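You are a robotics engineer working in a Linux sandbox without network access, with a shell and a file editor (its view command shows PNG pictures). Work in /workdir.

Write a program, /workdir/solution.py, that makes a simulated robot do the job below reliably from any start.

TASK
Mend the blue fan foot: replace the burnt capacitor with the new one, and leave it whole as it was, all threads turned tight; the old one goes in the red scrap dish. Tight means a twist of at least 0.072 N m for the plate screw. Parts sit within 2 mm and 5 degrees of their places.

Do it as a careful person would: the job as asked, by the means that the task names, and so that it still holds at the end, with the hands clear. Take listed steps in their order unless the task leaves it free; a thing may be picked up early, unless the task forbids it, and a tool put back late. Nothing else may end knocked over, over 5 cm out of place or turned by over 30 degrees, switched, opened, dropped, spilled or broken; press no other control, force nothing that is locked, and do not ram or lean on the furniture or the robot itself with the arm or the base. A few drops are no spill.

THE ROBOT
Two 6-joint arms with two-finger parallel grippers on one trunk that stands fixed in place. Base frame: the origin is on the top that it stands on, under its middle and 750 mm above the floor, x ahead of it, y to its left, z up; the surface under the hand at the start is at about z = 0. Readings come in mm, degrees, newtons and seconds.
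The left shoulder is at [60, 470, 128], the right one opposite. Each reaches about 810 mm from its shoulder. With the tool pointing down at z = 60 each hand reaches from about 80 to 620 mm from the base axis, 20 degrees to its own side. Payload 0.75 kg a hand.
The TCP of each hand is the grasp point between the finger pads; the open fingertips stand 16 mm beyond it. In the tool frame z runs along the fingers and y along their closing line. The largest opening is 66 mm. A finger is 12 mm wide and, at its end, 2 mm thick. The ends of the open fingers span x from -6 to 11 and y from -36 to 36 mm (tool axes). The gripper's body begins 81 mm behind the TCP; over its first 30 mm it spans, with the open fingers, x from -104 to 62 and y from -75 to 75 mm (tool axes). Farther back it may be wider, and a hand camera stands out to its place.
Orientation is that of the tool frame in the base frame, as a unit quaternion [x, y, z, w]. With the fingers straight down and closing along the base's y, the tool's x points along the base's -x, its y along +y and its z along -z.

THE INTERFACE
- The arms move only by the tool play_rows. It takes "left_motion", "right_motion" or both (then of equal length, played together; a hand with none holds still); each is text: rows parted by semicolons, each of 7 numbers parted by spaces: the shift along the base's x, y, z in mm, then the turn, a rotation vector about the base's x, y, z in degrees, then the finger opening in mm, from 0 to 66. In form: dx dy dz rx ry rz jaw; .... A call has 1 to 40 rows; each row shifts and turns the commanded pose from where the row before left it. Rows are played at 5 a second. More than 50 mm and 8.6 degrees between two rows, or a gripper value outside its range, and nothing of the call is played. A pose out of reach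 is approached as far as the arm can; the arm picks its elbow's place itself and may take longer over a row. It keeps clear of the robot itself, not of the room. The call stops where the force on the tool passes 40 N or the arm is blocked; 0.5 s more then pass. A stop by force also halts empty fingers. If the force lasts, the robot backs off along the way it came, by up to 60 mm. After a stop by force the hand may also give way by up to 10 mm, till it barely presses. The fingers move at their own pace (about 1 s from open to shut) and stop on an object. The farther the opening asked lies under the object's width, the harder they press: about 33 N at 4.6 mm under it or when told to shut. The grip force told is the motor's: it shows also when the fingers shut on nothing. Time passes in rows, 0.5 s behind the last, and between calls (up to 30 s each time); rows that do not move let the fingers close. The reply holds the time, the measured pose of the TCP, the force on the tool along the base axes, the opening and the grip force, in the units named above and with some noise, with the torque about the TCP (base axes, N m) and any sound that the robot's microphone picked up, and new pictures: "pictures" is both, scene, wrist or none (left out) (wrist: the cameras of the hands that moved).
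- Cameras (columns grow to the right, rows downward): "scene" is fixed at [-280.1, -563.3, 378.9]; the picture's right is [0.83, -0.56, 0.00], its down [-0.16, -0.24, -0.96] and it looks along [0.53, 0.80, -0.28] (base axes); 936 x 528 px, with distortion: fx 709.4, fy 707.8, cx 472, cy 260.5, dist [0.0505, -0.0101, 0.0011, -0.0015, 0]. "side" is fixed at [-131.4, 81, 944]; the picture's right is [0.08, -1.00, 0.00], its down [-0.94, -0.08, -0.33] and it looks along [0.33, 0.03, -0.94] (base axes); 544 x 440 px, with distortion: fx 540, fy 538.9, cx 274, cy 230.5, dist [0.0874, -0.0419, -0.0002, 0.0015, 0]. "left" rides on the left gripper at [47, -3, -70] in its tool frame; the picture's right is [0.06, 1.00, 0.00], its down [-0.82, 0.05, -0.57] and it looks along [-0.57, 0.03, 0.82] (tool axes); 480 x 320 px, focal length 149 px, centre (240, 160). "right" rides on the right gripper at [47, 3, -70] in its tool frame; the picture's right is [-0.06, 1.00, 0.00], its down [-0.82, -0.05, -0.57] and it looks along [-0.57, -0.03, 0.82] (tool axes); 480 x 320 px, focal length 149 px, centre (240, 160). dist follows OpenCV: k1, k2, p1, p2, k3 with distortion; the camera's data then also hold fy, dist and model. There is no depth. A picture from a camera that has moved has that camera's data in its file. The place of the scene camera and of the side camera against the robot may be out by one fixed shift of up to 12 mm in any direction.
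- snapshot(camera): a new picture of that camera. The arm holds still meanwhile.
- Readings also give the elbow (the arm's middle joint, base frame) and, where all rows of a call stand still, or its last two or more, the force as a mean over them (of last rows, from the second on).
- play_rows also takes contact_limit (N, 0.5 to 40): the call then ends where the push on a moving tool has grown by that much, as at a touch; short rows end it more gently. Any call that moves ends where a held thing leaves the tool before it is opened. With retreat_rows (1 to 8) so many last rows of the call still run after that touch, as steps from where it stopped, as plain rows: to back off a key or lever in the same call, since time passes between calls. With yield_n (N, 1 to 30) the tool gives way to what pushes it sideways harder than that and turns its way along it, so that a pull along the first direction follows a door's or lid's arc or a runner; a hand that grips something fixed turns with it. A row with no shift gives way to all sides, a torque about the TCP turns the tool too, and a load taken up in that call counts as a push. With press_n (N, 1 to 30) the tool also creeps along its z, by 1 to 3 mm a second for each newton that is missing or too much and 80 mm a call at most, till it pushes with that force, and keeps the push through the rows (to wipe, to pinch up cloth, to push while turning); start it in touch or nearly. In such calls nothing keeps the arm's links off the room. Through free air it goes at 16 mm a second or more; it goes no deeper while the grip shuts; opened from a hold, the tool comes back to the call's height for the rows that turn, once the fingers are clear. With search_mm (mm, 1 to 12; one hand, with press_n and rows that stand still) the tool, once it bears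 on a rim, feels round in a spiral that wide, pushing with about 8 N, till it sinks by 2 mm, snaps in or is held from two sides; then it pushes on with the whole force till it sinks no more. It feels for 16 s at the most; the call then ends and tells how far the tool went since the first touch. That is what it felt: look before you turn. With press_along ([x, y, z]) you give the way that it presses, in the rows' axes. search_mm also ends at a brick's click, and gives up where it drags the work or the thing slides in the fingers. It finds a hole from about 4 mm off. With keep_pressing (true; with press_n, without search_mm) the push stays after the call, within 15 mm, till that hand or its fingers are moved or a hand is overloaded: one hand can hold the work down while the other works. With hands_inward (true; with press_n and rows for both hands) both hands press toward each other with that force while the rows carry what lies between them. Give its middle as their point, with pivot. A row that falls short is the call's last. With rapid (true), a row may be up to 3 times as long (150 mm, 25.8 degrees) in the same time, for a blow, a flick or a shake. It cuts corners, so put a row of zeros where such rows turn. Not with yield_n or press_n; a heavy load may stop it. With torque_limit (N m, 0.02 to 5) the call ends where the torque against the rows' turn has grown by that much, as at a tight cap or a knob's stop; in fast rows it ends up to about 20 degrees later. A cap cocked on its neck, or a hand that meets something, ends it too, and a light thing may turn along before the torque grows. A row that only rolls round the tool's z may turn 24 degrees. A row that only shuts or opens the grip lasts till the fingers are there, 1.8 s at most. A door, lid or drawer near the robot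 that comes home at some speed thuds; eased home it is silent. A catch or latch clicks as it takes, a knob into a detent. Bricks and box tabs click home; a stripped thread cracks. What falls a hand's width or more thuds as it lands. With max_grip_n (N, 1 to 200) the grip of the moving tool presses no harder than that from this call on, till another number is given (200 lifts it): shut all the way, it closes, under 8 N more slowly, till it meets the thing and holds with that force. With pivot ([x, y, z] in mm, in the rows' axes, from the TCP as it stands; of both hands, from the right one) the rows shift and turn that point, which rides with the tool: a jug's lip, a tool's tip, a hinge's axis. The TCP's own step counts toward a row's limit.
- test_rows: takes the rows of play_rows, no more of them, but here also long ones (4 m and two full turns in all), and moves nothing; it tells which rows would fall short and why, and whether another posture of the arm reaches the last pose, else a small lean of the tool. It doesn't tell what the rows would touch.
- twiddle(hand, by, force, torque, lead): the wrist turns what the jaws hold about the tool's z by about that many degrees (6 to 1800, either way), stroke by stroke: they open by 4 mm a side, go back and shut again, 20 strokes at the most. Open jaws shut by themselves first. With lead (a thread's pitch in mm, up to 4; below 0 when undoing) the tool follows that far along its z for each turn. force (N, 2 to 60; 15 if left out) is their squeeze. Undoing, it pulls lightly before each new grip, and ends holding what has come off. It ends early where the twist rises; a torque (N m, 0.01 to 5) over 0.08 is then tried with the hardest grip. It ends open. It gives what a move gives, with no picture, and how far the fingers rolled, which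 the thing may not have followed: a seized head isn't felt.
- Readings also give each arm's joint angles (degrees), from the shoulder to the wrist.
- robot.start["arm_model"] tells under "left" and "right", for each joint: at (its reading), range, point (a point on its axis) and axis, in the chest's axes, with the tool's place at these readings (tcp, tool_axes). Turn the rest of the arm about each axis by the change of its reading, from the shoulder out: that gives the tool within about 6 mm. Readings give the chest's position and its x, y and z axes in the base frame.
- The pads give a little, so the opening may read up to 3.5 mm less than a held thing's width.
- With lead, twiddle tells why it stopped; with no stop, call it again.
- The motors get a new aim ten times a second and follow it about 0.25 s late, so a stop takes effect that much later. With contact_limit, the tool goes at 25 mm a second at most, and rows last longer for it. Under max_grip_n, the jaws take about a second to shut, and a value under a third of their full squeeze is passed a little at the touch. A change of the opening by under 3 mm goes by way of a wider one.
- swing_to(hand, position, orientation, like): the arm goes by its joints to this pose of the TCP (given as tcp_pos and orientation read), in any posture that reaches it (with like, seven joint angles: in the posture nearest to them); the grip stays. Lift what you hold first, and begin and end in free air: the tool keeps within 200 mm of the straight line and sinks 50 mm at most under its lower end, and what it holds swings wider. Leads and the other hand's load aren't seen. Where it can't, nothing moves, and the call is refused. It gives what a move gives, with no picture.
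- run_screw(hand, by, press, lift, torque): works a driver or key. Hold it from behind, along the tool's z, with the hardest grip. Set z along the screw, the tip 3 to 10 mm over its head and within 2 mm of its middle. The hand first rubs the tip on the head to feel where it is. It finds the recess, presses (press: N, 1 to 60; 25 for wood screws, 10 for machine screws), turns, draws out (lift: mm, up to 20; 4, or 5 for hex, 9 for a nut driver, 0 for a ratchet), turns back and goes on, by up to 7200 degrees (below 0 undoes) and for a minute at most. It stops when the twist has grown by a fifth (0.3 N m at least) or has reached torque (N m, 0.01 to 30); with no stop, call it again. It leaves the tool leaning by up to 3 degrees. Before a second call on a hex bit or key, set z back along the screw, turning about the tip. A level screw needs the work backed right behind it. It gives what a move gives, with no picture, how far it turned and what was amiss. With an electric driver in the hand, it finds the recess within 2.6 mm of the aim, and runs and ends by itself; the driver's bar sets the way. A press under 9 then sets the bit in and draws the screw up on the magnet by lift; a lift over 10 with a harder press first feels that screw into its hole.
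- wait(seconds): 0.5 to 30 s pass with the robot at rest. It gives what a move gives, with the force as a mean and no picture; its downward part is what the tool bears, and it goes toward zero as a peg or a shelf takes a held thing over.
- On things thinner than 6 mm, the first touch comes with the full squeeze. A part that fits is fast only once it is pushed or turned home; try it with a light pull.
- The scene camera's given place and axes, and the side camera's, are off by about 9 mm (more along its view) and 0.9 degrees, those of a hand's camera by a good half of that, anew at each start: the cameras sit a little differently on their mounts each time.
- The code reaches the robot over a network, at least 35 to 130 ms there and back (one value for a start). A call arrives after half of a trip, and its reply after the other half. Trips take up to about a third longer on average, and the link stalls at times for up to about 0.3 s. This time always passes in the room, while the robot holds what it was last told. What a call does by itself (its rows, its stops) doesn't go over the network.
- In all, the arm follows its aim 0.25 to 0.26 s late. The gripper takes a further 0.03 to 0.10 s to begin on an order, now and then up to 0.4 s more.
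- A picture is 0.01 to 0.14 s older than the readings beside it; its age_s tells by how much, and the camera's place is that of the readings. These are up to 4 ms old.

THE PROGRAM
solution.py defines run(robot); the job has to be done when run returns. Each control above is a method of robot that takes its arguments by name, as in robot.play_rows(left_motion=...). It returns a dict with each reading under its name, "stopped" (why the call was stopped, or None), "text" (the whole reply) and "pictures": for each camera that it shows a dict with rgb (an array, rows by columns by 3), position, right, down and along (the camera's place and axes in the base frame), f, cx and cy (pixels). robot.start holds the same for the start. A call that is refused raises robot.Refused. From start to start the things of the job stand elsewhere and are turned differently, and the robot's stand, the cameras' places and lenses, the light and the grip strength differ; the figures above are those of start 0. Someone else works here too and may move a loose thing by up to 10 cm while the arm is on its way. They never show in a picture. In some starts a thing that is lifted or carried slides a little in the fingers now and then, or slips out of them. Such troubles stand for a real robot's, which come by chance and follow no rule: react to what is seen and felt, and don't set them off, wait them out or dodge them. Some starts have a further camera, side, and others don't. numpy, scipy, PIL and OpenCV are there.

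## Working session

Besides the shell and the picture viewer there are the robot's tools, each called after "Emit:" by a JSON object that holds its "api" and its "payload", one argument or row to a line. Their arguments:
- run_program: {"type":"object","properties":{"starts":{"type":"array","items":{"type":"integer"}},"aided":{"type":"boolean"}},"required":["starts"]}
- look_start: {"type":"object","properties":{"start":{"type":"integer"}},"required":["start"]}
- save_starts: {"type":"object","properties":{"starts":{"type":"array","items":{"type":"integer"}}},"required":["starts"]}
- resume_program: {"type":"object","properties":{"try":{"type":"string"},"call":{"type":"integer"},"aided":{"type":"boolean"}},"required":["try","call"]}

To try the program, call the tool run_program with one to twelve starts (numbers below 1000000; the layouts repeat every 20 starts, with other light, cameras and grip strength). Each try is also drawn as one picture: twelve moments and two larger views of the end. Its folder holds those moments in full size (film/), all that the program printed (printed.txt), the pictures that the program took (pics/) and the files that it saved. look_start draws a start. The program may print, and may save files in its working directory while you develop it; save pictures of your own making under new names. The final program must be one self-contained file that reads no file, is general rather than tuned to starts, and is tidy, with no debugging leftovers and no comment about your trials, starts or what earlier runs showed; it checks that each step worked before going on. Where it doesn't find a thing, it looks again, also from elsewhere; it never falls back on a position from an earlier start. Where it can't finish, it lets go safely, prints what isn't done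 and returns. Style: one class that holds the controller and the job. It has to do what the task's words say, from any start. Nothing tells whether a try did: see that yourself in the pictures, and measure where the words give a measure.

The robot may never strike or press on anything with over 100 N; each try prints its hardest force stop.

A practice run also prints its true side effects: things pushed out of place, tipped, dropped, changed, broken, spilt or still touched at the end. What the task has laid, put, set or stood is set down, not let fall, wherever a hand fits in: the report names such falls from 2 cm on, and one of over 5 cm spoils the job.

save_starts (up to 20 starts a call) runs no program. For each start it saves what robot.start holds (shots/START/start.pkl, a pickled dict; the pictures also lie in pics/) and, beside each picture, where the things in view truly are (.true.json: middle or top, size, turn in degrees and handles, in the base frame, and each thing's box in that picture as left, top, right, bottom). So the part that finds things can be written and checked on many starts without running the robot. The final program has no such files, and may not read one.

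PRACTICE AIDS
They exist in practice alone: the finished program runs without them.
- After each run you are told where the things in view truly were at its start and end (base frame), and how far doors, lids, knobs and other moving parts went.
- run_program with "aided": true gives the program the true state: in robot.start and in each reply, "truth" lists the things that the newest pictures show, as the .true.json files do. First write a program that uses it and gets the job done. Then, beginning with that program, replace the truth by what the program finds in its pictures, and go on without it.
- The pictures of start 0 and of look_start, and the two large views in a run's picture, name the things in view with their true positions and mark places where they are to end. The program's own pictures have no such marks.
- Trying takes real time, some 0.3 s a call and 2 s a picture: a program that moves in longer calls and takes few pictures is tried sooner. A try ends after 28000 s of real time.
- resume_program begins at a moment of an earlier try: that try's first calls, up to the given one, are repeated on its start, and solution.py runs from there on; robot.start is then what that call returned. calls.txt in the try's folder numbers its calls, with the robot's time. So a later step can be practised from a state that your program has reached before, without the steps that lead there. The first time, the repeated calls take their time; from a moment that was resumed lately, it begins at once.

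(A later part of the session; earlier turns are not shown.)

```bash
cd /workdir; cat src/00* src/10* 2>/dev/null
```

```text
"""Replace the capacitor in the blue fan foot.

All places are in the work frame: its origin lies on the table under the middle
of the foot, its axes run along the foot's sides. Each hand learns how its joint
readings map to that frame from what its own camera sees of the foot's rim.
Lengths are in mm, angles in degrees.
"""
from itertools import product
from types import SimpleNamespace

import cv2
import numpy as np
from scipy import ndimage
from scipy.spatial.transform import Rotation

# The parts.
MAT_Z, BORDER_Z, CLEAT_Z, RIM_Z, PLATE_Z = 8.0, 13.0, 24.0, 52.0, 51.0
CARRY_Z, OVERHEAD_Z, PARK_Z, FRONT_X = 82.0, 255.0, 270.0, 175.0
SCREWS = np.array([[55.0, 55, 0], [-55, 55, 0], [55, -55, 0], [-55, -55, 0]])
BOSS_Z, DISH_Z, CAP_Z, HEAD_WIDTH, RIB_WIDTH = 48.0, 12.0, 203.0, 7.9, 14.0
STROKE, TWIST, WORK_Y = 190.0, 0.17, -48.0
CAPACITOR, DISH, TRAY = (37.0, 15.0, 25.0), (92.0, 72.0), (240.0, 500.0)

# The hand: straight edges and the outline of one finger, with y counted from its pad.
TIP, PAD_X = 15.0, 3.3
FINGER_EDGES = np.array([
    [[17.76, 23.03, -33.42], [7.92, 0.76, 16.3]], [[11.61, 0.1, 14.7], [2.06, -0.07, 14.99]],
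    [[-0.95, -0.28, 17.22], [-26.01, 6.75, -52.09]], [[3.65, 6.1, -20.23], [9.66, 6.07, -43.11]],
    [[10.13, 6.37, -44.49], [19.15, 7.59, -54.1]], [[18.65, 7.69, -56.49], [7.48, 7.55, -56.57]]])
FINGER_OUTLINE = np.array([[9, 0, 16], [0, 0, 16], [-31, 7, -66], [-31, 7, -85],
                           [-31, 300, -85], [18, 300, -33], [18, 23, -33]], float)
JOINT_FRICTION = np.array([0.35, 0.55, 0.38, 0.05, 0.08, 0.2])
JOINT_STIFFNESS = 7000.0  # N mm for each degree, at the shoulder and the elbow.
STILL = np.zeros(6)
FIRST_DOUBT = np.array([4, 0.4, 0.4, 3, 3, 4, 60, 60, 2.0])
POSE_SCATTER = np.array([0.3, 0.3, 0.3, 0.1, 0.1, 0.1])
NARROWING = (10, 6, 4, 2.5, 1.5)  # How many pixels away edges are sought, round by round.


def require(condition, trouble):
    if not condition:
        raise RuntimeError(trouble)


def frame(position=(0, 0, 0), turn=(0, 0, 0)):
    """A 4 x 4 pose from a position and a rotation vector."""
    pose = np.eye(4)
    pose[:3, :3] = cv2.Rodrigues(np.radians(np.array(turn, float)))[0]
    pose[:3, 3] = position
    return pose


def upright(position, yaw):
    """The tool pointing down, with its camera looking toward yaw."""
    return frame(position, (0, 0, yaw)) @ frame(turn=(0, 180, 0))


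def raised(pose, height):
    return frame((0, 0, height)) @ pose


def nudge(pose, step):
    """The pose shifted and turned by six numbers given in the outer axes."""
    moved = frame(turn=step[3:6]) @ pose
    moved[:3, 3] = pose[:3, 3] + step[:3]
    return moved


def gap(goal, pose):
    """The step that nudges pose to goal."""
    turn = Rotation.from_matrix(goal[:3, :3] @ pose[:3, :3].T).as_rotvec(degrees=True)
    return np.r_[goal[:3, 3] - pose[:3, 3], turn]


def place(pose, points):
    return np.asarray(points, float) @ pose[:3, :3].T + pose[:3, 3]


def wrap(angle, period=360.0):
    return (angle + period / 2) % period - period / 2


def eased(rows, length):
    """The shares of a way that are done after each row; a fast move gets a soft start and end."""
    count = int(rows) + 1
    shares = np.arange(1.0, count + 1)
    return (np.r_[0.3, shares[:-1], count - 0.4, count - 0.12, count] if length / count > 3 else shares) / count


def stroke(back, *stops):
    """Rows of (roll, opening): the open fingers roll back, shut, and return by way of these stops."""
    rows, rolls = [], (0, back, *stops, 0)
    for first, last in zip(rolls, rolls[1:]):
        between = np.linspace(first, last, int(abs(last - first) / 24) + 2)
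        rows += [(roll, 0 if first else 18) for roll in (*between, last)]
    return rows


def square_distance(points, half, radius):
    """How far points lie outside a level square with round corners."""
    local = abs(np.asarray(points)[..., :2]) - (half - radius)
    return np.linalg.norm(np.maximum(local, 0), axis=-1) + np.minimum(local.max(-1), 0) - radius


def filled(low, high, spacing=12.0):
    """A grid of points that fills a box."""
    axes = [np.linspace(a, b, int((b - a) / spacing) + 2) for a, b in zip(low, high)]
    return np.stack(np.meshgrid(*axes), -1).reshape(-1, 3)


def rounded_square(half, radius, z, step=3.0):
    """Points on a level square with round corners, and their outward normals."""
    flat = half - radius
    side = np.linspace(-flat, flat, int(2 * flat / step))
    arc = np.linspace(0, np.pi / 2, int(radius * np.pi / 2 / step) + 2)[1:-1]
    normals = np.vstack([np.tile([1.0, 0, 0], (len(side), 1)), np.c_[np.cos(arc), np.sin(arc), 0 * arc]])
    points = radius * normals + [flat, 0, z]
    points[:, 1] += np.r_[side, np.full(len(arc), flat)]
    turns = [frame(turn=(0, 0, a)) for a in (0, 90, 180, 270)]
    return np.vstack([place(t, points) for t in turns]), np.vstack([place(t, normals) for t in turns])


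def circle(radius, centre, count=24):
    angles = np.arange(count) * 2 * np.pi / count
    return centre + radius * np.c_[np.cos(angles), np.sin(angles), 0 * angles]


def box(size, centre=(0, 0, 0)):
    return centre + (np.mgrid[:2, :2, :2].reshape(3, -1).T - 0.5) * size


def lying_plate(spot):
    """How the plate comes to lie with its middle at a spot: on the foot, leaning on it or beside it."""
    out = square_distance(spot, 80, 30)
    if not -5 < out < 70:
        return frame((*spot[:2], RIM_Z + 3 if out < 0 else BORDER_Z + 5))
    away, slope = spot - np.clip(spot, -50, 50), (RIM_Z - BORDER_Z) / (80 + out)
    turn = np.degrees(slope) * np.cross([0, 0, 1], away) / np.linalg.norm(away)
    return frame((*spot[:2], RIM_Z + 3 - slope * out), turn)


def robust_step(residuals, x, prior):
    """One Gauss-Newton step with Cauchy weights; prior is the information that holds x at zero."""
    r = residuals(x)
    jac = np.array([(residuals(x + 1e-3 * e) - r) / 1e-3 for e in np.eye(len(x))]).T
    dx = np.zeros(len(x))
    for _ in range(8):
        weighted = jac.T / (1 + (r + jac @ dx) ** 2)
        information = weighted @ jac + prior
        dx = -np.linalg.solve(information, weighted @ r + prior @ x)
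    return x + dx, r + jac @ dx, information


def project(view, camera, points):
    local = (np.asarray(points, float) - camera[:3, 3]) @ camera[:3, :3]
    return view.centre + view.f * local[..., :2] / np.maximum(local[..., 2:], 1e-3)


def back_project(view, camera, pixels, z):
    flat = (np.asarray(pixels, float) - view.centre) / view.f
    rays = np.concatenate([flat, np.ones(flat.shape[:-1] + (1,))], -1) @ camera[:3, :3].T
    return camera[:3, 3] + rays * (z - camera[2, 3]) / np.minimum(rays[..., 2:], -1e-3)


def sample(image, pixels):
    if image.ndim == 3:
        return np.stack([sample(channel, pixels) for channel in cv2.split(image)], -1)
    return ndimage.map_coordinates(image, [pixels[..., 1], pixels[..., 0]], order=1, mode="nearest")


def edge_pixels(view, camera, points, tangents):
    """Where points of an edge fall in the picture, and the edge's unit normals there."""
    pixels = project(view, camera, points)
    along = project(view, camera, points + 0.1 * tangents) - pixels
    along /= np.linalg.norm(along, axis=1, keepdims=True) + 1e-12
    return pixels, np.c_[along[:, 1], -along[:, 0]]


def find_edges(image, pixels, normals, reach):
    """The steepest rise, or change of colour, within reach along each normal: its place and its slope."""
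    steps = np.arange(-reach - 1, reach + 1.01, 0.25)
    line = pixels[:, None] + steps[:, None] * normals[:, None]
    aside = np.c_[-normals[:, 1], normals[:, 0]][:, None]
    profile = sum(sample(image, line + k * aside) for k in (-1, 0, 1)) / 3
    slope = 4 * ndimage.gaussian_filter1d(profile, 2.5, axis=1, order=1, mode="nearest")
    if image.ndim == 3:
        slope = np.sqrt(slope.mean(2) ** 2 + 6 * slope.var(2))
    row = np.arange(len(pixels))
    at = np.argmax((slope * np.exp(-0.5 * (steps / reach) ** 2))[:, 4:-4], axis=1) + 4
    for _ in range(3):
        at = at + (slope[row, at + 1] > slope[row, at]) - 1 * (slope[row, at - 1] > slope[row, at])
    before, peak, after = slope[row, at - 1], slope[row, at], slope[row, at + 1]
    offset = steps[at] + 0.125 * np.clip((before - after) / np.minimum(before - 2 * peak + after, -1e-9), -2, 2)
    return pixels + offset[:, None] * normals, np.where(abs(offset) < reach, peak, 0)


def grid(half, cell):
    """A level square of points round the origin."""
    steps = np.arange(-round(half / cell), round(half / cell) + 1) * cell
    return np.stack(np.meshgrid(steps, steps, 0.0, indexing="ij"), -1)[:, :, 0]


def top_view(view, image, places):
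    """What the image shows at a grid of places."""
    return cv2.remap(image, np.float32(project(view, view.camera, places)), None, cv2.INTER_LINEAR)


def cover(view, points):
    """The pixels that a convex body hides."""
    mask, points = np.zeros_like(view.light), points[(points - view.camera[:3, 3]) @ view.camera[:3, 2] > 20]
    if len(points):
        cv2.fillConvexPoly(mask, cv2.convexHull(np.int32(project(view, view.camera, points))), 1)
    return mask


def find_ring(view, near, reach, bore, radius):
    """The best place within reach for a bright level ring round a dark hole, and how well it matches."""
    half = int(2 * radius + 7)
    out = np.hypot(*np.mgrid[-half:half + 1, -half:half + 1] * 0.5)
    hole, ring, outside = out < bore - 0.4, (out > bore + 0.7) & (out < radius - 0.5), abs(out - radius - 2.2) < 1
    kernel = np.float32(ring / ring.sum() - 0.6 * hole / hole.sum() - 0.4 * outside / outside.sum())
    places = grid(reach + half / 2, 0.5) + near
    match = cv2.matchTemplate(top_view(view, view.light, places), kernel, cv2.TM_CCOEFF_NORMED)
    _, score, _, (j, i) = cv2.minMaxLoc(match)
    return places[i + half, j + half], score


def patches(view, mask, z):
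    """The mask's patches, taken to lie at height z: for each its pose, with x the long way, and its two sizes."""
    found = []
    for contour in cv2.findContours(np.uint8(mask * view.free), cv2.RETR_EXTERNAL, cv2.CHAIN_APPROX_NONE)[0]:
        if len(contour) > 12 and sample(cv2.erode(view.free, None), contour).min() > 0:
            outline = back_project(view, view.camera, contour, z)[..., :2]
            centre, sizes, yaw = cv2.minAreaRect(np.float32(outline))
            found.append((frame((*centre, z), (0, 0, yaw + 90 * (sizes[1] > sizes[0]))), max(sizes), min(sizes)))
    return found


def silhouette(view, pose, parts):
    """Points and tangents along the outlines of a body's convex parts, in the body's frame."""
    points, tangents = [], []
    for part in parts:
        pixels = np.clip(project(view, view.camera, place(pose, part)), -2000, 2000)
        hull = cv2.convexHull(pixels.astype(np.float32), returnPoints=False)[:, 0]
        for i, j in zip(hull, np.roll(hull, -1)):
            count = min(int(np.linalg.norm(pixels[j] - pixels[i]) / 2.5) + 1, 30)
            points.append(part[i] + (np.arange(count)[:, None] + 0.5) / count * (part[j] - part[i]))
            tangents += [(part[j] - part[i]) / np.linalg.norm(part[j] - part[i])] * count
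    return np.vstack(points), np.array(tangents)


def outline_edges(view, pose, parts, reach):
    """Points of a body's outline, each with the edge found near it in the picture and a weight."""
    points, tangents = silhouette(view, pose, parts)
    pixels, normals = edge_pixels(view, view.camera, place(pose, points), tangents @ pose[:3, :3].T)
    found, slope = find_edges(view.colour, pixels, normals, reach)
    weight, visible = (slope > 2) * np.clip(slope / 10, 0.3, 1) * 4 / reach, sample(view.free, pixels) > 0.99
    return points[visible], found[visible], normals[visible], weight[visible]


def fit_body(views, pose, parts, spread, reaches):
    """Fit a body's pose to its outlines; gives the pose and the share of the visible outline that agrees."""
    def misses(step):
        moved = pose @ frame(step[:3], step[3:])
        return np.concatenate([((project(view, view.camera, place(moved, points)) - found) * normals).sum(1)
                               for view, (points, found, normals, _) in zip(views, edges)])
    x = np.zeros(6)
    for reach in reaches:
        edges = [outline_edges(view, pose @ frame(x[:3], x[3:]), parts, reach) for view in views]
        weight = np.concatenate([edge[3] for edge in edges])
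        x = robust_step(lambda step: misses(step) * weight, x, np.diag(np.array(spread, float) ** -2))[0]
    return pose @ frame(x[:3], x[3:]), np.sum((abs(misses(x)) < 0.9) & (weight > 0)) / max(len(weight), 12)


# Rounds of strokes on a screw, and how far over the plate the fingertips keep in each.
# A screw may catch at the mouth of its thread; a little way in and out again frees it.
UNDO = [(2 * stroke(STROKE), rise) for rise in (-0.4, 0.2, 0.6, 0.6, 0.6, 0.4)] + [(stroke(150, STROKE, 25, 65), 0.4)]
RUN_IN = [(2 * stroke(-STROKE), rise) for rise in (1.1, 1.1, 1.1, 0.8, 0.2)] + [(stroke(-STROKE), -0.4)]
# The plate as convex parts, counted from the middle of its top: the slab, the rib and the screw heads.
SCREW_HEAD = np.vstack([circle(4, (0, 0, 0.6)), circle(4, (0, 0, 2.8)), circle(3.4, (0, 0, 3.7))])
PLATE = [np.vstack([rounded_square(74.3, 24.3, z, 8)[0] for z in (0, -3)]), box((14, 61, 10), (0, 0, 5)),
         *(SCREW_HEAD + screw for screw in SCREWS)]
BLOCK, SOCKET = [box(CAPACITOR), box(CAPACITOR)[1::2]], frame((0, 0, 31.5), (0, 0, 90))
FOOT = np.vstack([rounded_square(80, 30, z, 10)[0] for z in (MAT_Z, RIM_Z)])
SEAT, RIB_GRIP = frame((0, 0, PLATE_Z)), upright((0, 0, 18), -90) @ frame((-PAD_X, 0, 0))
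# The room that the hand takes up: rail, camera, bracket and wrist; and one finger.
HAND = np.vstack([filled((-42, -75, -108), (16, 75, -81)), filled((16, -16, -95), (62, 16, -65)),
                  filled((-104, -24, -152), (-20, 24, -98)), filled((-30, -32, -235), (30, 32, -108), 25)])
FINGER = np.vstack([np.linspace(*ends, 10) for ends in (
    ((8, 2, 15), (18, 24, -33)), ((-2, 2, 15), (-31, 7, -66)), ((-2, 2, 15), (-20, 38, -66)))])


class FanFootRepair:
    """The controller of both arms, and the job."""

    def __init__(self, robot):
        self.robot = robot
        self.reply = robot.start
        self.right = self.make_arm("right", -1)
        self.left = self.make_arm("left", 1)
        self.driver = None  # The cap of the screwdriver, which stands in the way.
        self.dish = None
        self.socket = SOCKET  # The way round in which the new capacitor goes in.
        self.plate = None  # Its pose while it is off the foot.
        self.plate_level = None  # The height at which the fingertips meet the seated plate.
        self.tray_shift = 0.0
        self.slip = None  # The two ends of the way on which a load was lost.
        self.sounds = ""

    # ------------------------------------------------------------------ the arms

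    def make_arm(self, name, side):
        model = self.robot.start["arm_model"][name]
        chest = np.array(self.robot.start["chest position"], float)
        axes = np.array(model["axis"], float)
        real = np.linalg.norm(axes, axis=1) > 0.5
        tool, mount = frame(chest + model["tcp"]), frame((47.2, -2.8 * side, -70.9))
        tool[:3, :3] = Rotation.from_matrix(np.array(model["tool_axes"]).T).as_matrix()
        mount[:3, :3] = Rotation.from_euler("ZXZ", [-90 - 3.45 * side, 35.1, 180], degrees=True).as_matrix()
        arm = SimpleNamespace(
            name=name, side=side, real=real, tool=tool, mount=mount,
            axes=axes[real] / np.linalg.norm(axes[real], axis=1, keepdims=True),
            points=np.array(model["point"])[real] + chest, rest=np.array(model["at"])[real],
            limits=np.array(model["range"])[real], jaw=66.0,
            # The pose of the load in the tool's frame, and the tool's pose where it took the load.
            load=None, origin=None,
            # The height of the seated plate's top, as this hand's fingertips feel it.
            level=PLATE_Z,
            # What to add to the six joint readings, and then to the position, to reach the work frame.
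            offsets=np.zeros(9), doubt=np.diag(FIRST_DOUBT ** 2),
            # How far each joint's command must lie from its angle to bear the arm's weight.
            lead=np.array([0, -0.9, -0.5, 0, 0, 0]), slack=np.zeros(6))
        self.read(arm)
        arm.command = self.forward(arm, arm.joints)[0]
        return arm

    @staticmethod
    def forward(arm, joints):
        """The tool's pose at these joint angles, and how it changes with each of them."""
        pose, axes, points = np.eye(4), [], []
        for axis, point, angle in zip(arm.axes, arm.points, joints - arm.rest):
            axes.append(pose[:3, :3] @ axis)
            points.append(place(pose, point))
            link = frame(turn=axis * angle)
            link[:3, 3] = point - link[:3, :3] @ point
            pose = pose @ link
        pose = pose @ arm.tool
        return pose, np.c_[np.radians(np.cross(axes, pose[:3, 3] - points)), axes].T

    def inverse(self, arm, goal, joints):
        """The joint angles for a pose, found from nearby ones; None if it is out of reach."""
        for _ in range(30):
            pose, jac = self.forward(arm, joints)
            miss = gap(goal, pose)
            if np.abs(miss).max() < 0.004:
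                joints = wrap(joints)
                within = (joints > arm.limits[:, 0] + 1) & (joints < arm.limits[:, 1] - 1)
                return joints if within.all() else None
            step = np.linalg.solve(jac.T @ jac + 1e-4 * np.eye(6), jac.T @ miss)
            joints = joints + step * min(1.0, 15 / np.abs(step).max())
        return None

    def read(self, arm):
        """Take over the last reply; the tool's pose refines the rounded joint readings."""
        joints = np.array(self.reply[arm.name + "_joint angles"], float)[arm.real]
        told = frame(self.reply[arm.name + "_tcp_pos"])
        told[:3, :3] = Rotation.from_quat(self.reply[arm.name + "_orientation"]).as_matrix()
        pose, jac = self.forward(arm, joints)
        arm.joints = joints + np.linalg.solve(jac.T @ jac + 2 * np.eye(6), jac.T @ gap(told, pose))
        arm.opening = self.reply[arm.name + "_opening"]
        arm.force = np.array(self.reply[arm.name + "_force"], float)
        arm.moment = np.array(self.reply[arm.name + "_moment"], float)

    def pose(self, arm, joints=None):
        """Where the tool is in the work frame, now or at these joint readings."""
        joints = arm.joints if joints is None else joints
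        return frame(arm.offsets[6:]) @ self.forward(arm, joints + arm.offsets[:6])[0]

    def held(self, arm):
        """The pose of the hand's load, or of the empty hand."""
        return self.pose(arm) if arm.load is None else self.pose(arm) @ arm.load

    def joints_for(self, arm, goal, near=None):
        """The joint readings at which the tool has this pose in the work frame, or None."""
        if near is None:
            near = min((np.array([70.0, 20, 80, 0, 80, roll]) for roll in (-135, -45, 45, 135)),
                       key=lambda joints: np.linalg.norm(gap(goal, self.pose(arm, joints))[3:]))
        joints = self.inverse(arm, frame(-arm.offsets[6:]) @ goal, near + arm.offsets[:6])
        return None if joints is None else joints - arm.offsets[:6]

    def take(self, reply):
        """Take over a reply; gives the reason why its call was stopped, if it was."""
        self.reply = reply
        self.sounds += str(reply.get("heard") or "")
        self.read(self.left)
        self.read(self.right)
        return reply["stopped"] or ""

    def swing(self, arm, joints):
        """Go to these joint angles. Unlike rows, this leaves the command known."""
        arm.command, like = self.forward(arm, joints + arm.lead)[0], np.zeros(len(arm.real))
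        like[arm.real] = joints
        self.take(self.robot.swing_to(
            hand=arm.name, position=arm.command[:3, 3].tolist(), like=like.tolist(),
            orientation=Rotation.from_matrix(arm.command[:3, :3]).as_quat().tolist()))

    def play(self, arm, rows, **options):
        """Play rows of (step, opening) and keep track of the command; False if a twist or a lost pinch ends them."""
        arm.slack = np.zeros(6)
        for first in range(0, len(rows), 40):
            batch, before = rows[first:first + 40], self.held(arm)
            text = "; ".join(" ".join(f"{v:.4f}" for v in (*step, jaw)) for step, jaw in batch)
            for step, arm.jaw in batch:
                arm.command = nudge(arm.command, step)
            stop = self.take(self.robot.play_rows(**{arm.name + "_motion": text}, **options))
            if stop:
                arm.command = self.forward(arm, arm.joints + arm.lead)[0]
            if arm.load is not None and (arm.opening < 6 or "left the tool" in stop):
                self.slip, arm.load = np.array([before[:3, 3], self.held(arm)[:3, 3]]), None
                raise RuntimeError(f"the load slipped out of the {arm.name} hand")
            if stop:
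                require("torque" in stop or "left the tool" in stop, stop)
                return False
        return True

    def shift(self, arm, way):
        """Shift the command as it stands, so that the arm goes on bearing its load and doesn't dip."""
        shares = np.diff(eased(np.linalg.norm(way) / 8, 99), prepend=0)
        self.play(arm, [(share * np.r_[way, 0, 0, 0], arm.jaw) for share in shares])

    def rows_through(self, arm, commands, jaw):
        """Rows that lead the command through these sets of joint angles."""
        rows, last = [], arm.command
        for joints in commands:
            pose = self.forward(arm, joints)[0]
            step = gap(pose, last)
            parts = int(max(np.linalg.norm(step[:3]) / 48, np.linalg.norm(step[3:]) / 8.4)) + 1
            rows += [(step / parts, jaw)] * parts
            last = pose
        return rows

    def follow(self, arm, path, jaw, learn=True):
        """Go through joint readings. Each command leads by the joint's friction, and drops that lead at the end."""
        signs, commands = np.zeros(6), []
        for last, joints in zip([arm.joints, *path], path):
            signs = np.where(abs(joints - last) > 0.04 / len(path), np.sign(joints - last), signs)
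            commands.append(joints + arm.lead + signs * JOINT_FRICTION)
        commands += [commands[-1], path[-1] + arm.lead]
        jaw = arm.jaw if jaw is None else jaw
        require(any(self.play(arm, self.rows_through(arm, commands, jaw)) for _ in range(2)), "a move was cut short")
        if learn:
            arm.lead[:3] += 0.5 * np.clip(path[-1] - arm.joints, -0.6, 0.6)[:3]

    def move(self, arm, goal, speed=30.0, jaw=None, learn=True):
        """Go straight to a pose; speed is in mm a row."""
        start, path = self.pose(arm), [arm.joints]
        way = gap(goal, start)
        for share in eased(max(np.linalg.norm(way[:3]) / speed, np.linalg.norm(way[3:]) / 7), np.abs(way).max()):
            path.append(self.joints_for(arm, nudge(start, share * way), path[-1]))
            require(path[-1] is not None, f"a pose is out of the {arm.name} arm's reach")
        self.follow(arm, path[1:], jaw, learn)

    def carry(self, arm, goal, speed=25.0, learn=True):
        """Move the load straight to a pose."""
        self.move(arm, goal @ np.linalg.inv(arm.load), speed, learn=learn)

    def overhead(self, arm, joints, height):
        """These joint readings with the hand lifted to a height; it is drawn in and righted as far as that needs."""
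        unrolled = joints * [1, 1, 1, 1, 1, 0]
        pose = self.pose(arm, unrolled)
        inward = (arm.points[1] + arm.offsets[6:] - pose[:3, 3]) * [0.3, 0.3, 0]
        relief = np.r_[inward, np.degrees(np.cross(pose[:3, 2], [0, 0, -1]))]
        for share in np.linspace(0, 1, 11) if height > pose[2, 3] + 5 else ():
            found = self.joints_for(arm, nudge(raised(pose, height - pose[2, 3]), share * relief), unrolled)
            if found is not None and found[2] > 20:
                return np.r_[found[:5], joints[5]]
        return joints

    def travel(self, arm, goal, jaw=None, heights=(0, 130, 190, OVERHEAD_Z)):
        """Go to a pose by the joints, at the lowest of these heights at which the way is clear."""
        end, jaw = self.joints_for(arm, goal), arm.jaw if jaw is None else jaw
        require(end is not None, f"a pose is out of the {arm.name} arm's reach")
        for height in heights:
            path = [arm.joints]
            for stop in (self.overhead(arm, arm.joints, height), self.overhead(arm, end, height), end):
                last = path[-1]
                way = np.linalg.norm(gap(self.pose(arm, stop), self.pose(arm, last))[:3])
                if way > 0.01 or len(path) == 1 and stop is end:
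                    rows = max(way / 35, np.abs(stop - last).max() / 7)
                    path += [last + share * (stop - last) for share in eased(rows, 99)]
            room = [self.clearance(arm, joints, max(jaw, arm.opening)) for joints in path]
            if min(room) > min(12, room[0] - 2, room[-1] - 2):
                break
        self.follow(arm, path[1:], jaw)

    def clearance(self, arm, joints, jaw):
        """How far the hand and forearm are from the foot, the screwdriver and the leaflet's side of the table."""
        tool = self.pose(arm, joints)
        fingers = FINGER + [0, jaw / 2, 0]
        points = place(tool, np.vstack([HAND, fingers, fingers * [1, -1, 1]]))
        x, y, z = points.T
        out = square_distance(points, 80, 30)
        room = [np.maximum(abs(out + 2.5) - 2.5, z - RIM_Z), 0.8 * (FRONT_X + 0.7 * z - x),
                np.max([abs(out - 8) - 8, np.minimum(abs(x), abs(y)) - 31, z - CLEAT_Z], axis=0),
                np.maximum(abs(abs(x) - TRAY[0] / 2 + 2) - 4, z - BORDER_Z)]
        if self.driver is not None:
            upper = self.pose(arm, np.r_[joints[:3], arm.rest[3:] - arm.offsets[3:6]]) @ np.linalg.inv(arm.tool)
            for body, radius in ((points, 20), (np.linspace(*place(upper, arm.points[[2, 4]]), 20), 55)):
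                aside = np.hypot(*(body - self.driver)[:, :2].T)
                room.append(np.hypot(aside, np.maximum(body[:, 2] - 198, 0)) - radius)
        return min(part.min() for part in room)

    def creep(self, arm, point, stride, rests=1):
        """One short step of the load or the empty hand toward a point, allowing for the joints that stick."""
        wanted = np.clip((point - self.held(arm)[:3, 3]) * [0.7, 0.7, 1], [-2, -2, -stride], [2, 2, stride])
        jac, before, slack = self.forward(arm, arm.joints)[1], arm.joints, arm.slack
        rates, step = np.linalg.inv(jac)[:, :3], np.zeros(3)
        for _ in range(60):
            pull = slack + rates @ step
            step += 0.3 * (wanted - jac[:3] @ (pull - np.clip(pull, -JOINT_FRICTION, JOINT_FRICTION)) - 0.06 * step)
        self.play(arm, [(np.r_[step, 0, 0, 0], arm.jaw)] + [(STILL, arm.jaw)] * rests)
        moved = arm.joints - before
        slack = np.where(abs(moved) > 0.08, np.sign(moved), slack + rates @ step - moved)
        arm.slack = np.clip(slack, -JOINT_FRICTION, JOINT_FRICTION)

    def steer(self, arm, point, stride=2.5):
        """Creep straight up or down to a point; False if something is in the way."""
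        way = point[2] - self.held(arm)[2, 3]
        for _ in range(int(abs(way) / stride) + 4):
            self.creep(arm, point, stride)
            if (point[2] - self.held(arm)[2, 3]) * np.sign(way) < 0.6:
                return True
            if arm.force[2] * np.sign(way) < -12:
                break
        return False

    def swirl(self, arm, point, radius):
        """Swing the load from the wrist in a shrinking spiral that ends over a point."""
        spiral = np.tile(circle(radius, 0, 8), (5, 1)) * np.linspace(1, 0, 40)[:, None] + point - self.held(arm)[:3, 3]
        commands = np.tile(self.inverse(arm, arm.command, arm.joints), (len(spiral), 1))
        commands[:, 3:5] += np.linalg.solve(self.forward(arm, arm.joints)[1][:2, 3:5], spiral[:, :2].T).T
        self.play(arm, self.rows_through(arm, commands, arm.jaw))

    def stiffness(self, arm):
        """How many newtons the tool presses for each mm that its command lies too low."""
        return 3.4e5 / np.sum((arm.command[:2, 3] - arm.points[1, :2]) ** 2)

    def touch_down(self, arm, point, press=4.0):
        """Creep down toward a point till the tool bears on something; gives the push, or 0 if there was none."""
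        self.set_jaw(arm, arm.jaw)
        forces = [arm.force[2]]
        while len(forces) < 30 and self.held(arm)[2, 3] > point[2] + 0.6:
            self.creep(arm, point, np.clip(3 / self.stiffness(arm), 0.6, 2), rests=2)
            push = arm.force[2] - np.median(forces[:3])
            if push > press:
                return push
            forces.append(arm.force[2])
        return 0.0

    def press(self, arm, force):
        """Lean the shoulder and the elbow so that the tool presses straight down with that much more force."""
        lean = -np.degrees(self.forward(arm, arm.joints)[1][2]) * [0, 1, 1, 0, 0, 0] * force / JOINT_STIFFNESS
        command = self.inverse(arm, arm.command, arm.joints)
        self.play(arm, self.rows_through(arm, [command + share * lean for share in (0.4, 0.8, 1, 1, 1)], arm.jaw))

    def set_jaw(self, arm, jaw):
        self.play(arm, [(STILL, jaw)] * 2)
```

```bash
cd /workdir; cat src/20* src/30*
```

```text
    # ------------------------------------------------------------------ sight

    def picture(self, arm):
        """A picture of the hand's camera, with the fingers masked and the colours balanced."""
        shot = self.robot.snapshot(camera=arm.name)["pictures"][arm.name]
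        rgb = shot["rgb"].astype(np.float32)
        view = SimpleNamespace(f=shot["f"], centre=np.array([shot["cx"], shot["cy"]]) - 0.5, opening=arm.opening,
                               light=rgb @ np.float32([0.299, 0.587, 0.114]), camera=self.pose(arm) @ arm.mount)
        fingers = np.zeros(view.light.shape, np.uint8)
        for side in (-1, 1):
            outline = project(view, arm.mount, (FINGER_OUTLINE + [0, arm.opening / 2, 0]) * [1, side, 1])
            cv2.fillPoly(fingers, [np.round(outline).astype(np.int32)], 1)
        view.free = np.pad(1 - cv2.dilate(fingers, np.ones((5, 5)))[3:-3, 3:-3], 3).astype(np.float32)
        core = cv2.erode(fingers, np.ones((9, 9))) > 0
        black = rgb[core & (view.light <= np.percentile(view.light[core], 70))].mean(0)
        colours = cv2.blur(rgb, (3, 3))[(view.free > 0) & (rgb.max(2) < 248)]
        ranked = colours[np.argsort(colours.sum(1))]
        white = np.median(ranked[int(0.8 * len(ranked)):int(0.97 * len(ranked))], axis=0)
        view.colour = cv2.GaussianBlur(np.maximum((rgb - black) / np.maximum(white - black, 10) * 125 + 25, 0),
                                       (0, 0), 0.7)
        red, green, blue = cv2.split(view.colour)
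        view.red = (red - green - abs(green - blue)) / (red + green + blue + 60)
        view.blue = np.clip(((blue - red) / (blue + red + 80) - 0.09) / 0.08, 0, 1) * view.free
        return view

    @staticmethod
    def finger_edges(opening):
        points, tangents = [], []
        counts = (20, 4, 30, 8, 10, 8) if opening > 40 else (20, 4, 30)
        for side in (-1, 1):
            for (first, last), count in zip(FINGER_EDGES, counts):
                margin = 0.25 if count == 4 else 0.1
                shares = np.linspace(margin, 1 - margin, count)[:, None]
                points.append((first + shares * (last - first) + [0, opening / 2, 0]) * [1, side, 1])
                tangents += [-side * (last - first) * [1, side, 1] / np.linalg.norm(last - first)] * count
        return np.vstack(points), np.array(tangents)

    def fit_mount(self, arm, views):
        """How the camera sits on the hand, from the edges of the fingers; and the share of edges that agree."""
        grid = np.arange(-21, 21.1, 1.5)
        shifts = np.stack(np.meshgrid(grid, grid, grid), -1).reshape(-1, 3)
        shifts = shifts[np.linalg.norm(shifts @ arm.mount[:3, :3] / [3, 3, 6], axis=1) < 4.5]
        edges, score = [(view, *self.finger_edges(view.opening)) for view in views], 0
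        for view, points, tangents in edges:
            normals = 3 * edge_pixels(view, arm.mount, points, tangents)[1]
            pixels, image = project(view, arm.mount, points - shifts[:, None]), np.log(view.light + 15)
            score = score + np.clip(sample(image, pixels + normals) - sample(image, pixels - normals), -0.5, 0.5).sum(1)
        x = np.r_[shifts[np.argmax(score)], 0, 0, 0]
        for reach in (6, 4, 3, 2, 2):
            seen = []
            for view, points, tangents in edges:
                pixels, normals = edge_pixels(view, nudge(arm.mount, x), points, tangents)
                found, slope = find_edges(view.light, pixels, normals, reach)
                seen.append(np.c_[points, found, normals][slope > 4])
            points, found, normals = np.split(np.vstack(seen), [3, 5], axis=1)
            x, misses, _ = robust_step(
                lambda s: ((project(views[0], nudge(arm.mount, s), points) - found) * normals).sum(1) * 6 / reach,
                x, np.diag(np.array([4, 4, 6, 0.2, 0.2, 0.2]) ** -2.0))
        return nudge(arm.mount, x), np.sum(abs(misses) < 1.5) / sum(len(e[1]) for e in edges)

    @staticmethod
    def find_foot(view):
        """Search a whole picture for the blue rim; gives the camera's rough pose in the work frame."""
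        cell, half = 3.0, 34
        x, y = np.mgrid[-half:half + 1, -half:half + 1] * cell
        kernels = {}
        for yaw in range(-16, 17, 4):
            local = abs(place(frame(turn=(0, 0, -yaw)), np.stack([x, y, 0 * x], -1))[..., :2]) - 50
            depth = np.linalg.norm(np.maximum(local, 0), axis=2) + np.minimum(local.max(2), 0) - 27.5
            ring, inside, outside = np.exp(-0.5 * (depth / 3) ** 2), abs(depth + 16) < 8, abs(depth - 18) < 7
            kernels[yaw] = np.float32(ring / ring.sum() - 0.5 * inside / inside.sum() - 0.5 * outside / outside.sum())
        x, y = np.mgrid[-30:420:cell, -330:380:cell]
        table, best = np.stack([x, y, np.full(x.shape, RIM_Z)], -1), (-np.inf, None)
        for rise, roll, pitch in np.mgrid[-10:11:10, -9:10:3, -9:10:3].reshape(3, -1).T:
            camera = nudge(view.camera, np.array([0, 0, rise, roll, pitch, 0.0]))
            pixels = project(view, camera, table).astype(np.float32)
            plan = cv2.remap(view.blue, pixels[..., 0], pixels[..., 1], cv2.INTER_LINEAR)
            for yaw, kernel in kernels.items():
                _, score, _, (j, i) = cv2.minMaxLoc(cv2.matchTemplate(plan, kernel, cv2.TM_CCORR))
                if score > best[0]:
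                    foot = frame(table[i + half, j + half] * [1, 1, 0], (0, 0, yaw))
                    best = score, np.linalg.inv(foot) @ camera
        return best[1]

    @staticmethod
    def fit_rim(view, camera, prior):
        """Fit the camera's pose to the rim. Gives the step to it, its information and the share of edges that agree."""
        outer, outward = rounded_square(80, 30, RIM_Z)
        tangents, middle, x = np.cross([0, 0, 1], outward), outer - 2.5 * outward, np.zeros(6)
        for reach in (14, 8, 4):
            guess, steps = nudge(camera, x), np.arange(-reach - 5, reach + 5.1, 0.5)
            blue = sample(view.blue, project(view, guess, middle[:, None] + steps[:, None] * outward[:, None]))
            ridge = (blue[:, 8:-12] + blue[:, 12:-8] - blue[:, :-20] - blue[:, 20:]) / 2
            found, normals = edge_pixels(view, guess, middle + steps[10 + ridge.argmax(1), None] * outward, tangents)
            good = (ridge.max(1) > 0.25) & (sample(view.free, found) > 0.99)
            x = robust_step(lambda s: ((project(view, nudge(camera, s), middle) - found) * normals).sum(1)[good]
                            * 4 / reach, x, prior)[0]
        points, off_rim = np.vstack([outer, outer - 5 * outward]), np.vstack([outward, -outward])
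        tangents, is_outer = np.vstack([tangents, tangents]), np.arange(len(points)) < len(outer)
        for reach in (2.5, 1.5, 1.5):
            guess = nudge(camera, x)
            pixels, normals = edge_pixels(view, guess, points, tangents)
            width = ((project(view, guess, points - 2.5 * off_rim) - pixels) * normals).sum(1, keepdims=True)
            normals *= np.sign(width)
            width = np.minimum(abs(width), 2.5)
            darker = sample(view.light, pixels + width * normals) < sample(view.light, pixels - 1.5 * normals)
            normals[darker & is_outer] *= -1
            found, slope = find_edges(view.light, pixels, normals, reach)
            visible = sample(view.free, pixels) > 0.99
            good = visible & (slope > 3)
            weight = (np.clip(slope / 15, 0.3, 1) * np.clip(width[:, 0] / 2, 0.3, 1))[good] * 5 / reach
            x, misses, information = robust_step(
                lambda s: ((project(view, nudge(camera, s), points) - found) * normals).sum(1)[good] * weight, x, prior)
        return x, information, np.sum(abs(misses / weight) < 0.75) / max(visible.sum(), 120)

    @staticmethod
    def fit_bosses(view, camera, prior):
        """Like fit_rim, for the open foot: by the four screw bosses and the rim's outer edge."""
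        bosses, spots, x = [], [], np.zeros(6)
        for boss in SCREWS + [0, 0, BOSS_Z]:
            spot, score = find_ring(view, boss, 8, 2.6, 6.8)
            if score > 0.4 and sample(view.free, project(view, camera, circle(6, spot))).min() > 0.5:
                bosses.append(boss)
                spots.append(project(view, camera, spot))
        if len(bosses) < 2:
            return x, prior, 0.0
        x = robust_step(lambda s: (project(view, nudge(camera, s), bosses) - spots).ravel() / 2, x, prior / 4)[0]
        points, outward = rounded_square(80, 30, RIM_Z)
        points = np.vstack([points] + [circle(size, boss, 12) for boss in bosses for size in (2.6, 6.8)])
        tangents = np.cross([0, 0, 1], np.vstack([outward] + [circle(1, 0, 12)] * 2 * len(bosses)))
        for reach in (2.5, 1.5, 1.5):
            pixels, normals = edge_pixels(view, nudge(camera, x), points, tangents)
            found, slope = find_edges(view.colour, pixels, normals, reach)
            visible = sample(view.free, pixels) > 0.99
            good = visible & (slope > 3)
            weight = np.clip(slope / 15, 0.3, 1)[good] * 5 / reach
            x, misses, information = robust_step(
                lambda s: ((project(view, nudge(camera, s), points) - found) * normals).sum(1)[good] * weight, x, prior)
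        return x, information, np.sum(abs(misses / weight) < 0.75) / max(visible.sum(), 120)

    def unsettle(self, shift=1.0, turn=0.6):
        """Note that the foot may have shifted and turned by about this much."""
        for arm in (self.left, self.right):
            swivel = np.zeros(9)
            swivel[0], swivel[6:] = 1, np.radians(np.cross(arm.axes[0], arm.points[0] + arm.offsets[6:]))
            arm.doubt += turn ** 2 * np.outer(swivel, swivel) + np.diag([0] * 6 + [shift, shift, 0]) ** 2

    def look(self, arm):
        """Take a picture and correct the arm's offsets by the foot in it; view.agreed tells how well it fitted."""
        view = self.picture(arm)
        tool = self.pose(arm)
        arm.doubt += np.diag([0.02, 0.01, 0.01, 0.02, 0.02, 0.05, 0.3, 0.3, 0.05]) ** 2
        lever = np.eye(6)
        lever[:3, 3:] = np.radians(np.cross(np.eye(3), view.camera[:3, 3] - tool[:3, 3])).T
        slopes = lever @ np.c_[self.forward(arm, arm.joints + arm.offsets[:6])[1], np.eye(6)[:, :3]]
        expected = slopes @ arm.doubt @ slopes.T + np.diag(POSE_SCATTER ** 2)
        fit = self.fit_rim if self.plate is None else self.fit_bosses
        step, information, view.agreed = fit(view, view.camera, np.linalg.inv(expected + np.eye(6)))
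        view.surprise = np.linalg.solve(lever, step)
        if view.agreed > 0.6:
            gain = arm.doubt @ slopes.T @ np.linalg.inv(expected + 6 * np.linalg.inv(information))
            arm.offsets += gain @ step
            arm.doubt -= gain @ slopes @ arm.doubt
            view.camera = self.pose(arm) @ arm.mount
        return view

    # ------------------------------------------------------------------ getting ready

    def park(self, arm):
        """Draw the hand up and back to its own side."""
        shoulder = arm.points[1] + arm.offsets[6:]
        goal = upright((shoulder[0] + 130, shoulder[1] - 130 * arm.side, PARK_Z), -60 * arm.side)
        self.travel(arm, goal, heights=[PARK_Z])

    def use(self, arm):
        """Make room for this arm."""
        other = self.left if arm is self.right else self.right
        if other.command[1, 3] * other.side < 270 or other.command[2, 3] < 240:
            self.park(other)
        return arm

    def calibrate(self, arm, spot):
        """Learn how the camera sits on the hand, and where the foot is; spot is a first guess in the base frame."""
        yaw = -90 * arm.side
        for aside in (0, 60, -40, 120):
            arm.offsets, arm.doubt = np.zeros(9), np.diag(FIRST_DOUBT ** 2)
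            x, y = spot[0], spot[1] + aside * arm.side
            self.move(arm, upright((x, y + 60 * arm.side, PARK_Z), yaw), 40, jaw=30)
            views = [self.picture(arm)]
            self.move(arm, upright((x, y, 200 if aside < 100 else PARK_Z), yaw), 40, jaw=66)
            arm.mount, agreed = self.fit_mount(arm, views + [self.picture(arm)])
            view = self.picture(arm)
            camera = self.find_foot(view)
            step, _, found = self.fit_rim(view, camera, np.diag(np.array([10, 10, 10, 3, 3, 3]) ** -2.0))
            if agreed > 0.5 and found > 0.6:
                break
        else:
            raise RuntimeError(f"the {arm.name} camera doesn't find the fan foot")
        tool = nudge(camera, step) @ np.linalg.inv(arm.mount)
        arm.offsets[6:8] = gap(tool, self.pose(arm))[:2]
        for _ in range(3):
            slopes = np.c_[self.forward(arm, arm.joints + arm.offsets[:6])[1], np.eye(6)[:, :3]]
            expected = slopes @ arm.doubt @ slopes.T + np.diag([2, 2, 2, 0.5, 0.5, 0.5]) ** 2
            arm.offsets += arm.doubt @ slopes.T @ np.linalg.solve(expected, gap(tool, self.pose(arm)))
        for (x, y, z), turn in (((0, 20, 140), 0), ((0, 20, 130), 80), ((40, 40, 125), 0)):
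            self.move(arm, upright((x, y * arm.side, z), yaw + turn * arm.side))
            self.look(arm)
        self.inspect(arm)

    def inspect(self, arm):
        """Look at the foot from above till its place is certain; gives the last view."""
        for x, y, z in ((0, 20, 120), (0, 15, 110), (20, 30, 140), (-20, 10, 150), (0, 20, 120)):
            self.travel(arm, upright((x, y * arm.side, z), -90 * arm.side), 66 if arm.load is None else 0)
            view = self.look(arm)
            if view.agreed > 0.6 and np.linalg.norm(view.surprise[:3]) < 2.5:
                return view
            self.unsettle(3, 1)
        raise RuntimeError("the fan foot isn't seen in its place")

    def see_cap(self, arm, near, within):
        """The middle of the screwdriver's red cap, if it shows near this place."""
        view = self.picture(arm)
        for pose, length, width in patches(view, view.red > 0.06, CAP_Z):
            if 25 < width <= length < 45 and np.linalg.norm(pose[:2, 3] - near[:2]) < within:
                return pose[:3, 3]
        return None

    def find_driver(self, arm):
        """Find the screwdriver that stands on the right half of the tray, so as to keep clear of it."""
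        for x, y in ((0, -170), (40, -220), (-40, -140)):
            self.travel(arm, upright((x, y, PARK_Z), 90), 66)
            cap = self.see_cap(arm, (0, -220), 125)
            if cap is not None:
                self.move(arm, upright((*cap[:2], OVERHEAD_Z), 50))
                cap = self.see_cap(arm, cap, 8)
            if cap is not None:
                self.driver = cap
                return
        raise RuntimeError("the screwdriver isn't found")

    def slide_tray(self, distance):
        """Shift the tray along its length by the rib of the screwed-on plate."""
        arm = self.use(self.left)
        self.unsettle()
        self.inspect(arm)
        require(self.grasp(arm, SEAT @ RIB_GRIP, 34, RIB_WIDTH), "the plate's rib can't be gripped")
        start, lead = self.pose(arm), np.sign(distance) * np.array([3.0, 8, 0])
        for share in np.linspace(0, 1, int(abs(distance) / 15) + 3)[1:]:
            goal = frame((0, share * distance, 0)) @ start
            self.move(arm, frame(lead) @ goal, 8, learn=False)
            lead = np.clip(lead + 0.7 * gap(goal, self.pose(arm))[:3], [-10, -16, -2], [10, 16, 2])
            if arm.opening < 6:
                break
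        moved = gap(self.pose(arm), start)[:2]
        for each in (self.left, self.right):
            each.offsets[6:8] -= moved
        self.tray_shift += moved[1]
        self.move(arm, self.pose(arm), learn=False)
        self.set_jaw(arm, 34)
        self.move(arm, raised(self.pose(arm), 25))
        self.unsettle(4, 2)
        self.inspect(arm)
        require(abs(moved[1] - distance) < 15, "the tray didn't go the whole way")

    def grasp(self, arm, grip, jaw, width):
        """Come down on a thing of this width and shut the fingers on it; False if they don't get it."""
        self.travel(arm, raised(grip, 35), jaw)
        self.move(arm, raised(grip, 14), 15)
        if not self.steer(arm, grip[:3, 3]):
            self.press(arm, min(4 - arm.force[2], 0))
        if self.pose(arm)[2, 3] < grip[2, 3] + 2.6:
            self.set_jaw(arm, 0)
            if abs(arm.opening + 0.5 - width) < 2:
                return True
        self.set_jaw(arm, jaw)
        self.move(arm, raised(grip, 35))
        return False

    def hold(self, arm, grip):
        """Note that the hand has taken a load; grip is the tool's pose in the load's frame."""
        arm.load = np.linalg.inv(grip)
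        arm.origin, self.slip = self.pose(arm), None

    def see_load(self, arm, parts, give):
        """Find anew how the load sits between the fingers; give is how far it may have sunk or tipped."""
        view, pads = self.picture(arm), self.pose(arm) @ frame((PAD_X, 0, TIP - 4))
        inside = np.linalg.inv(pads) @ self.held(arm)
        parts, spread = [place(inside, part) for part in parts], (3, 0.02, give, 0.02, 0.8 * give, 0.02)
        fits = [fit_body([view], pads @ frame((x, 0, z)), parts, spread, (3, 2, 1.5))
                for x, z in product((0, -3, 3), (0, -give, give))]
        found, agreed = fit_body([view], max(fits, key=lambda fit: fit[1])[0], parts, spread, (1.5, 1.5))
        dbg('#%d' % self.robot.n, 'load %.2f' % agreed, gap(np.linalg.inv(pads) @ found, np.eye(4)))
        if agreed > 0.56:
            arm.load = np.linalg.inv(self.pose(arm)) @ found @ inside

    def release(self, arm, push, jaw):
        """Take the push off a thing that has been set down, let go of it and rise."""
        self.press(arm, -push)
        arm.load = None
        self.set_jaw(arm, jaw)
        self.move(arm, raised(self.pose(arm), 30), 10, learn=False)

    def lower(self, arm, goal):
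        """Bring the load down at a pose till it bears on something; gives the push."""
        self.carry(arm, raised(goal, 20), 15)
        self.steer(arm, raised(goal, 5)[:3, 3], 3)
        return self.touch_down(arm, raised(goal, -12)[:3, 3], 3)
```

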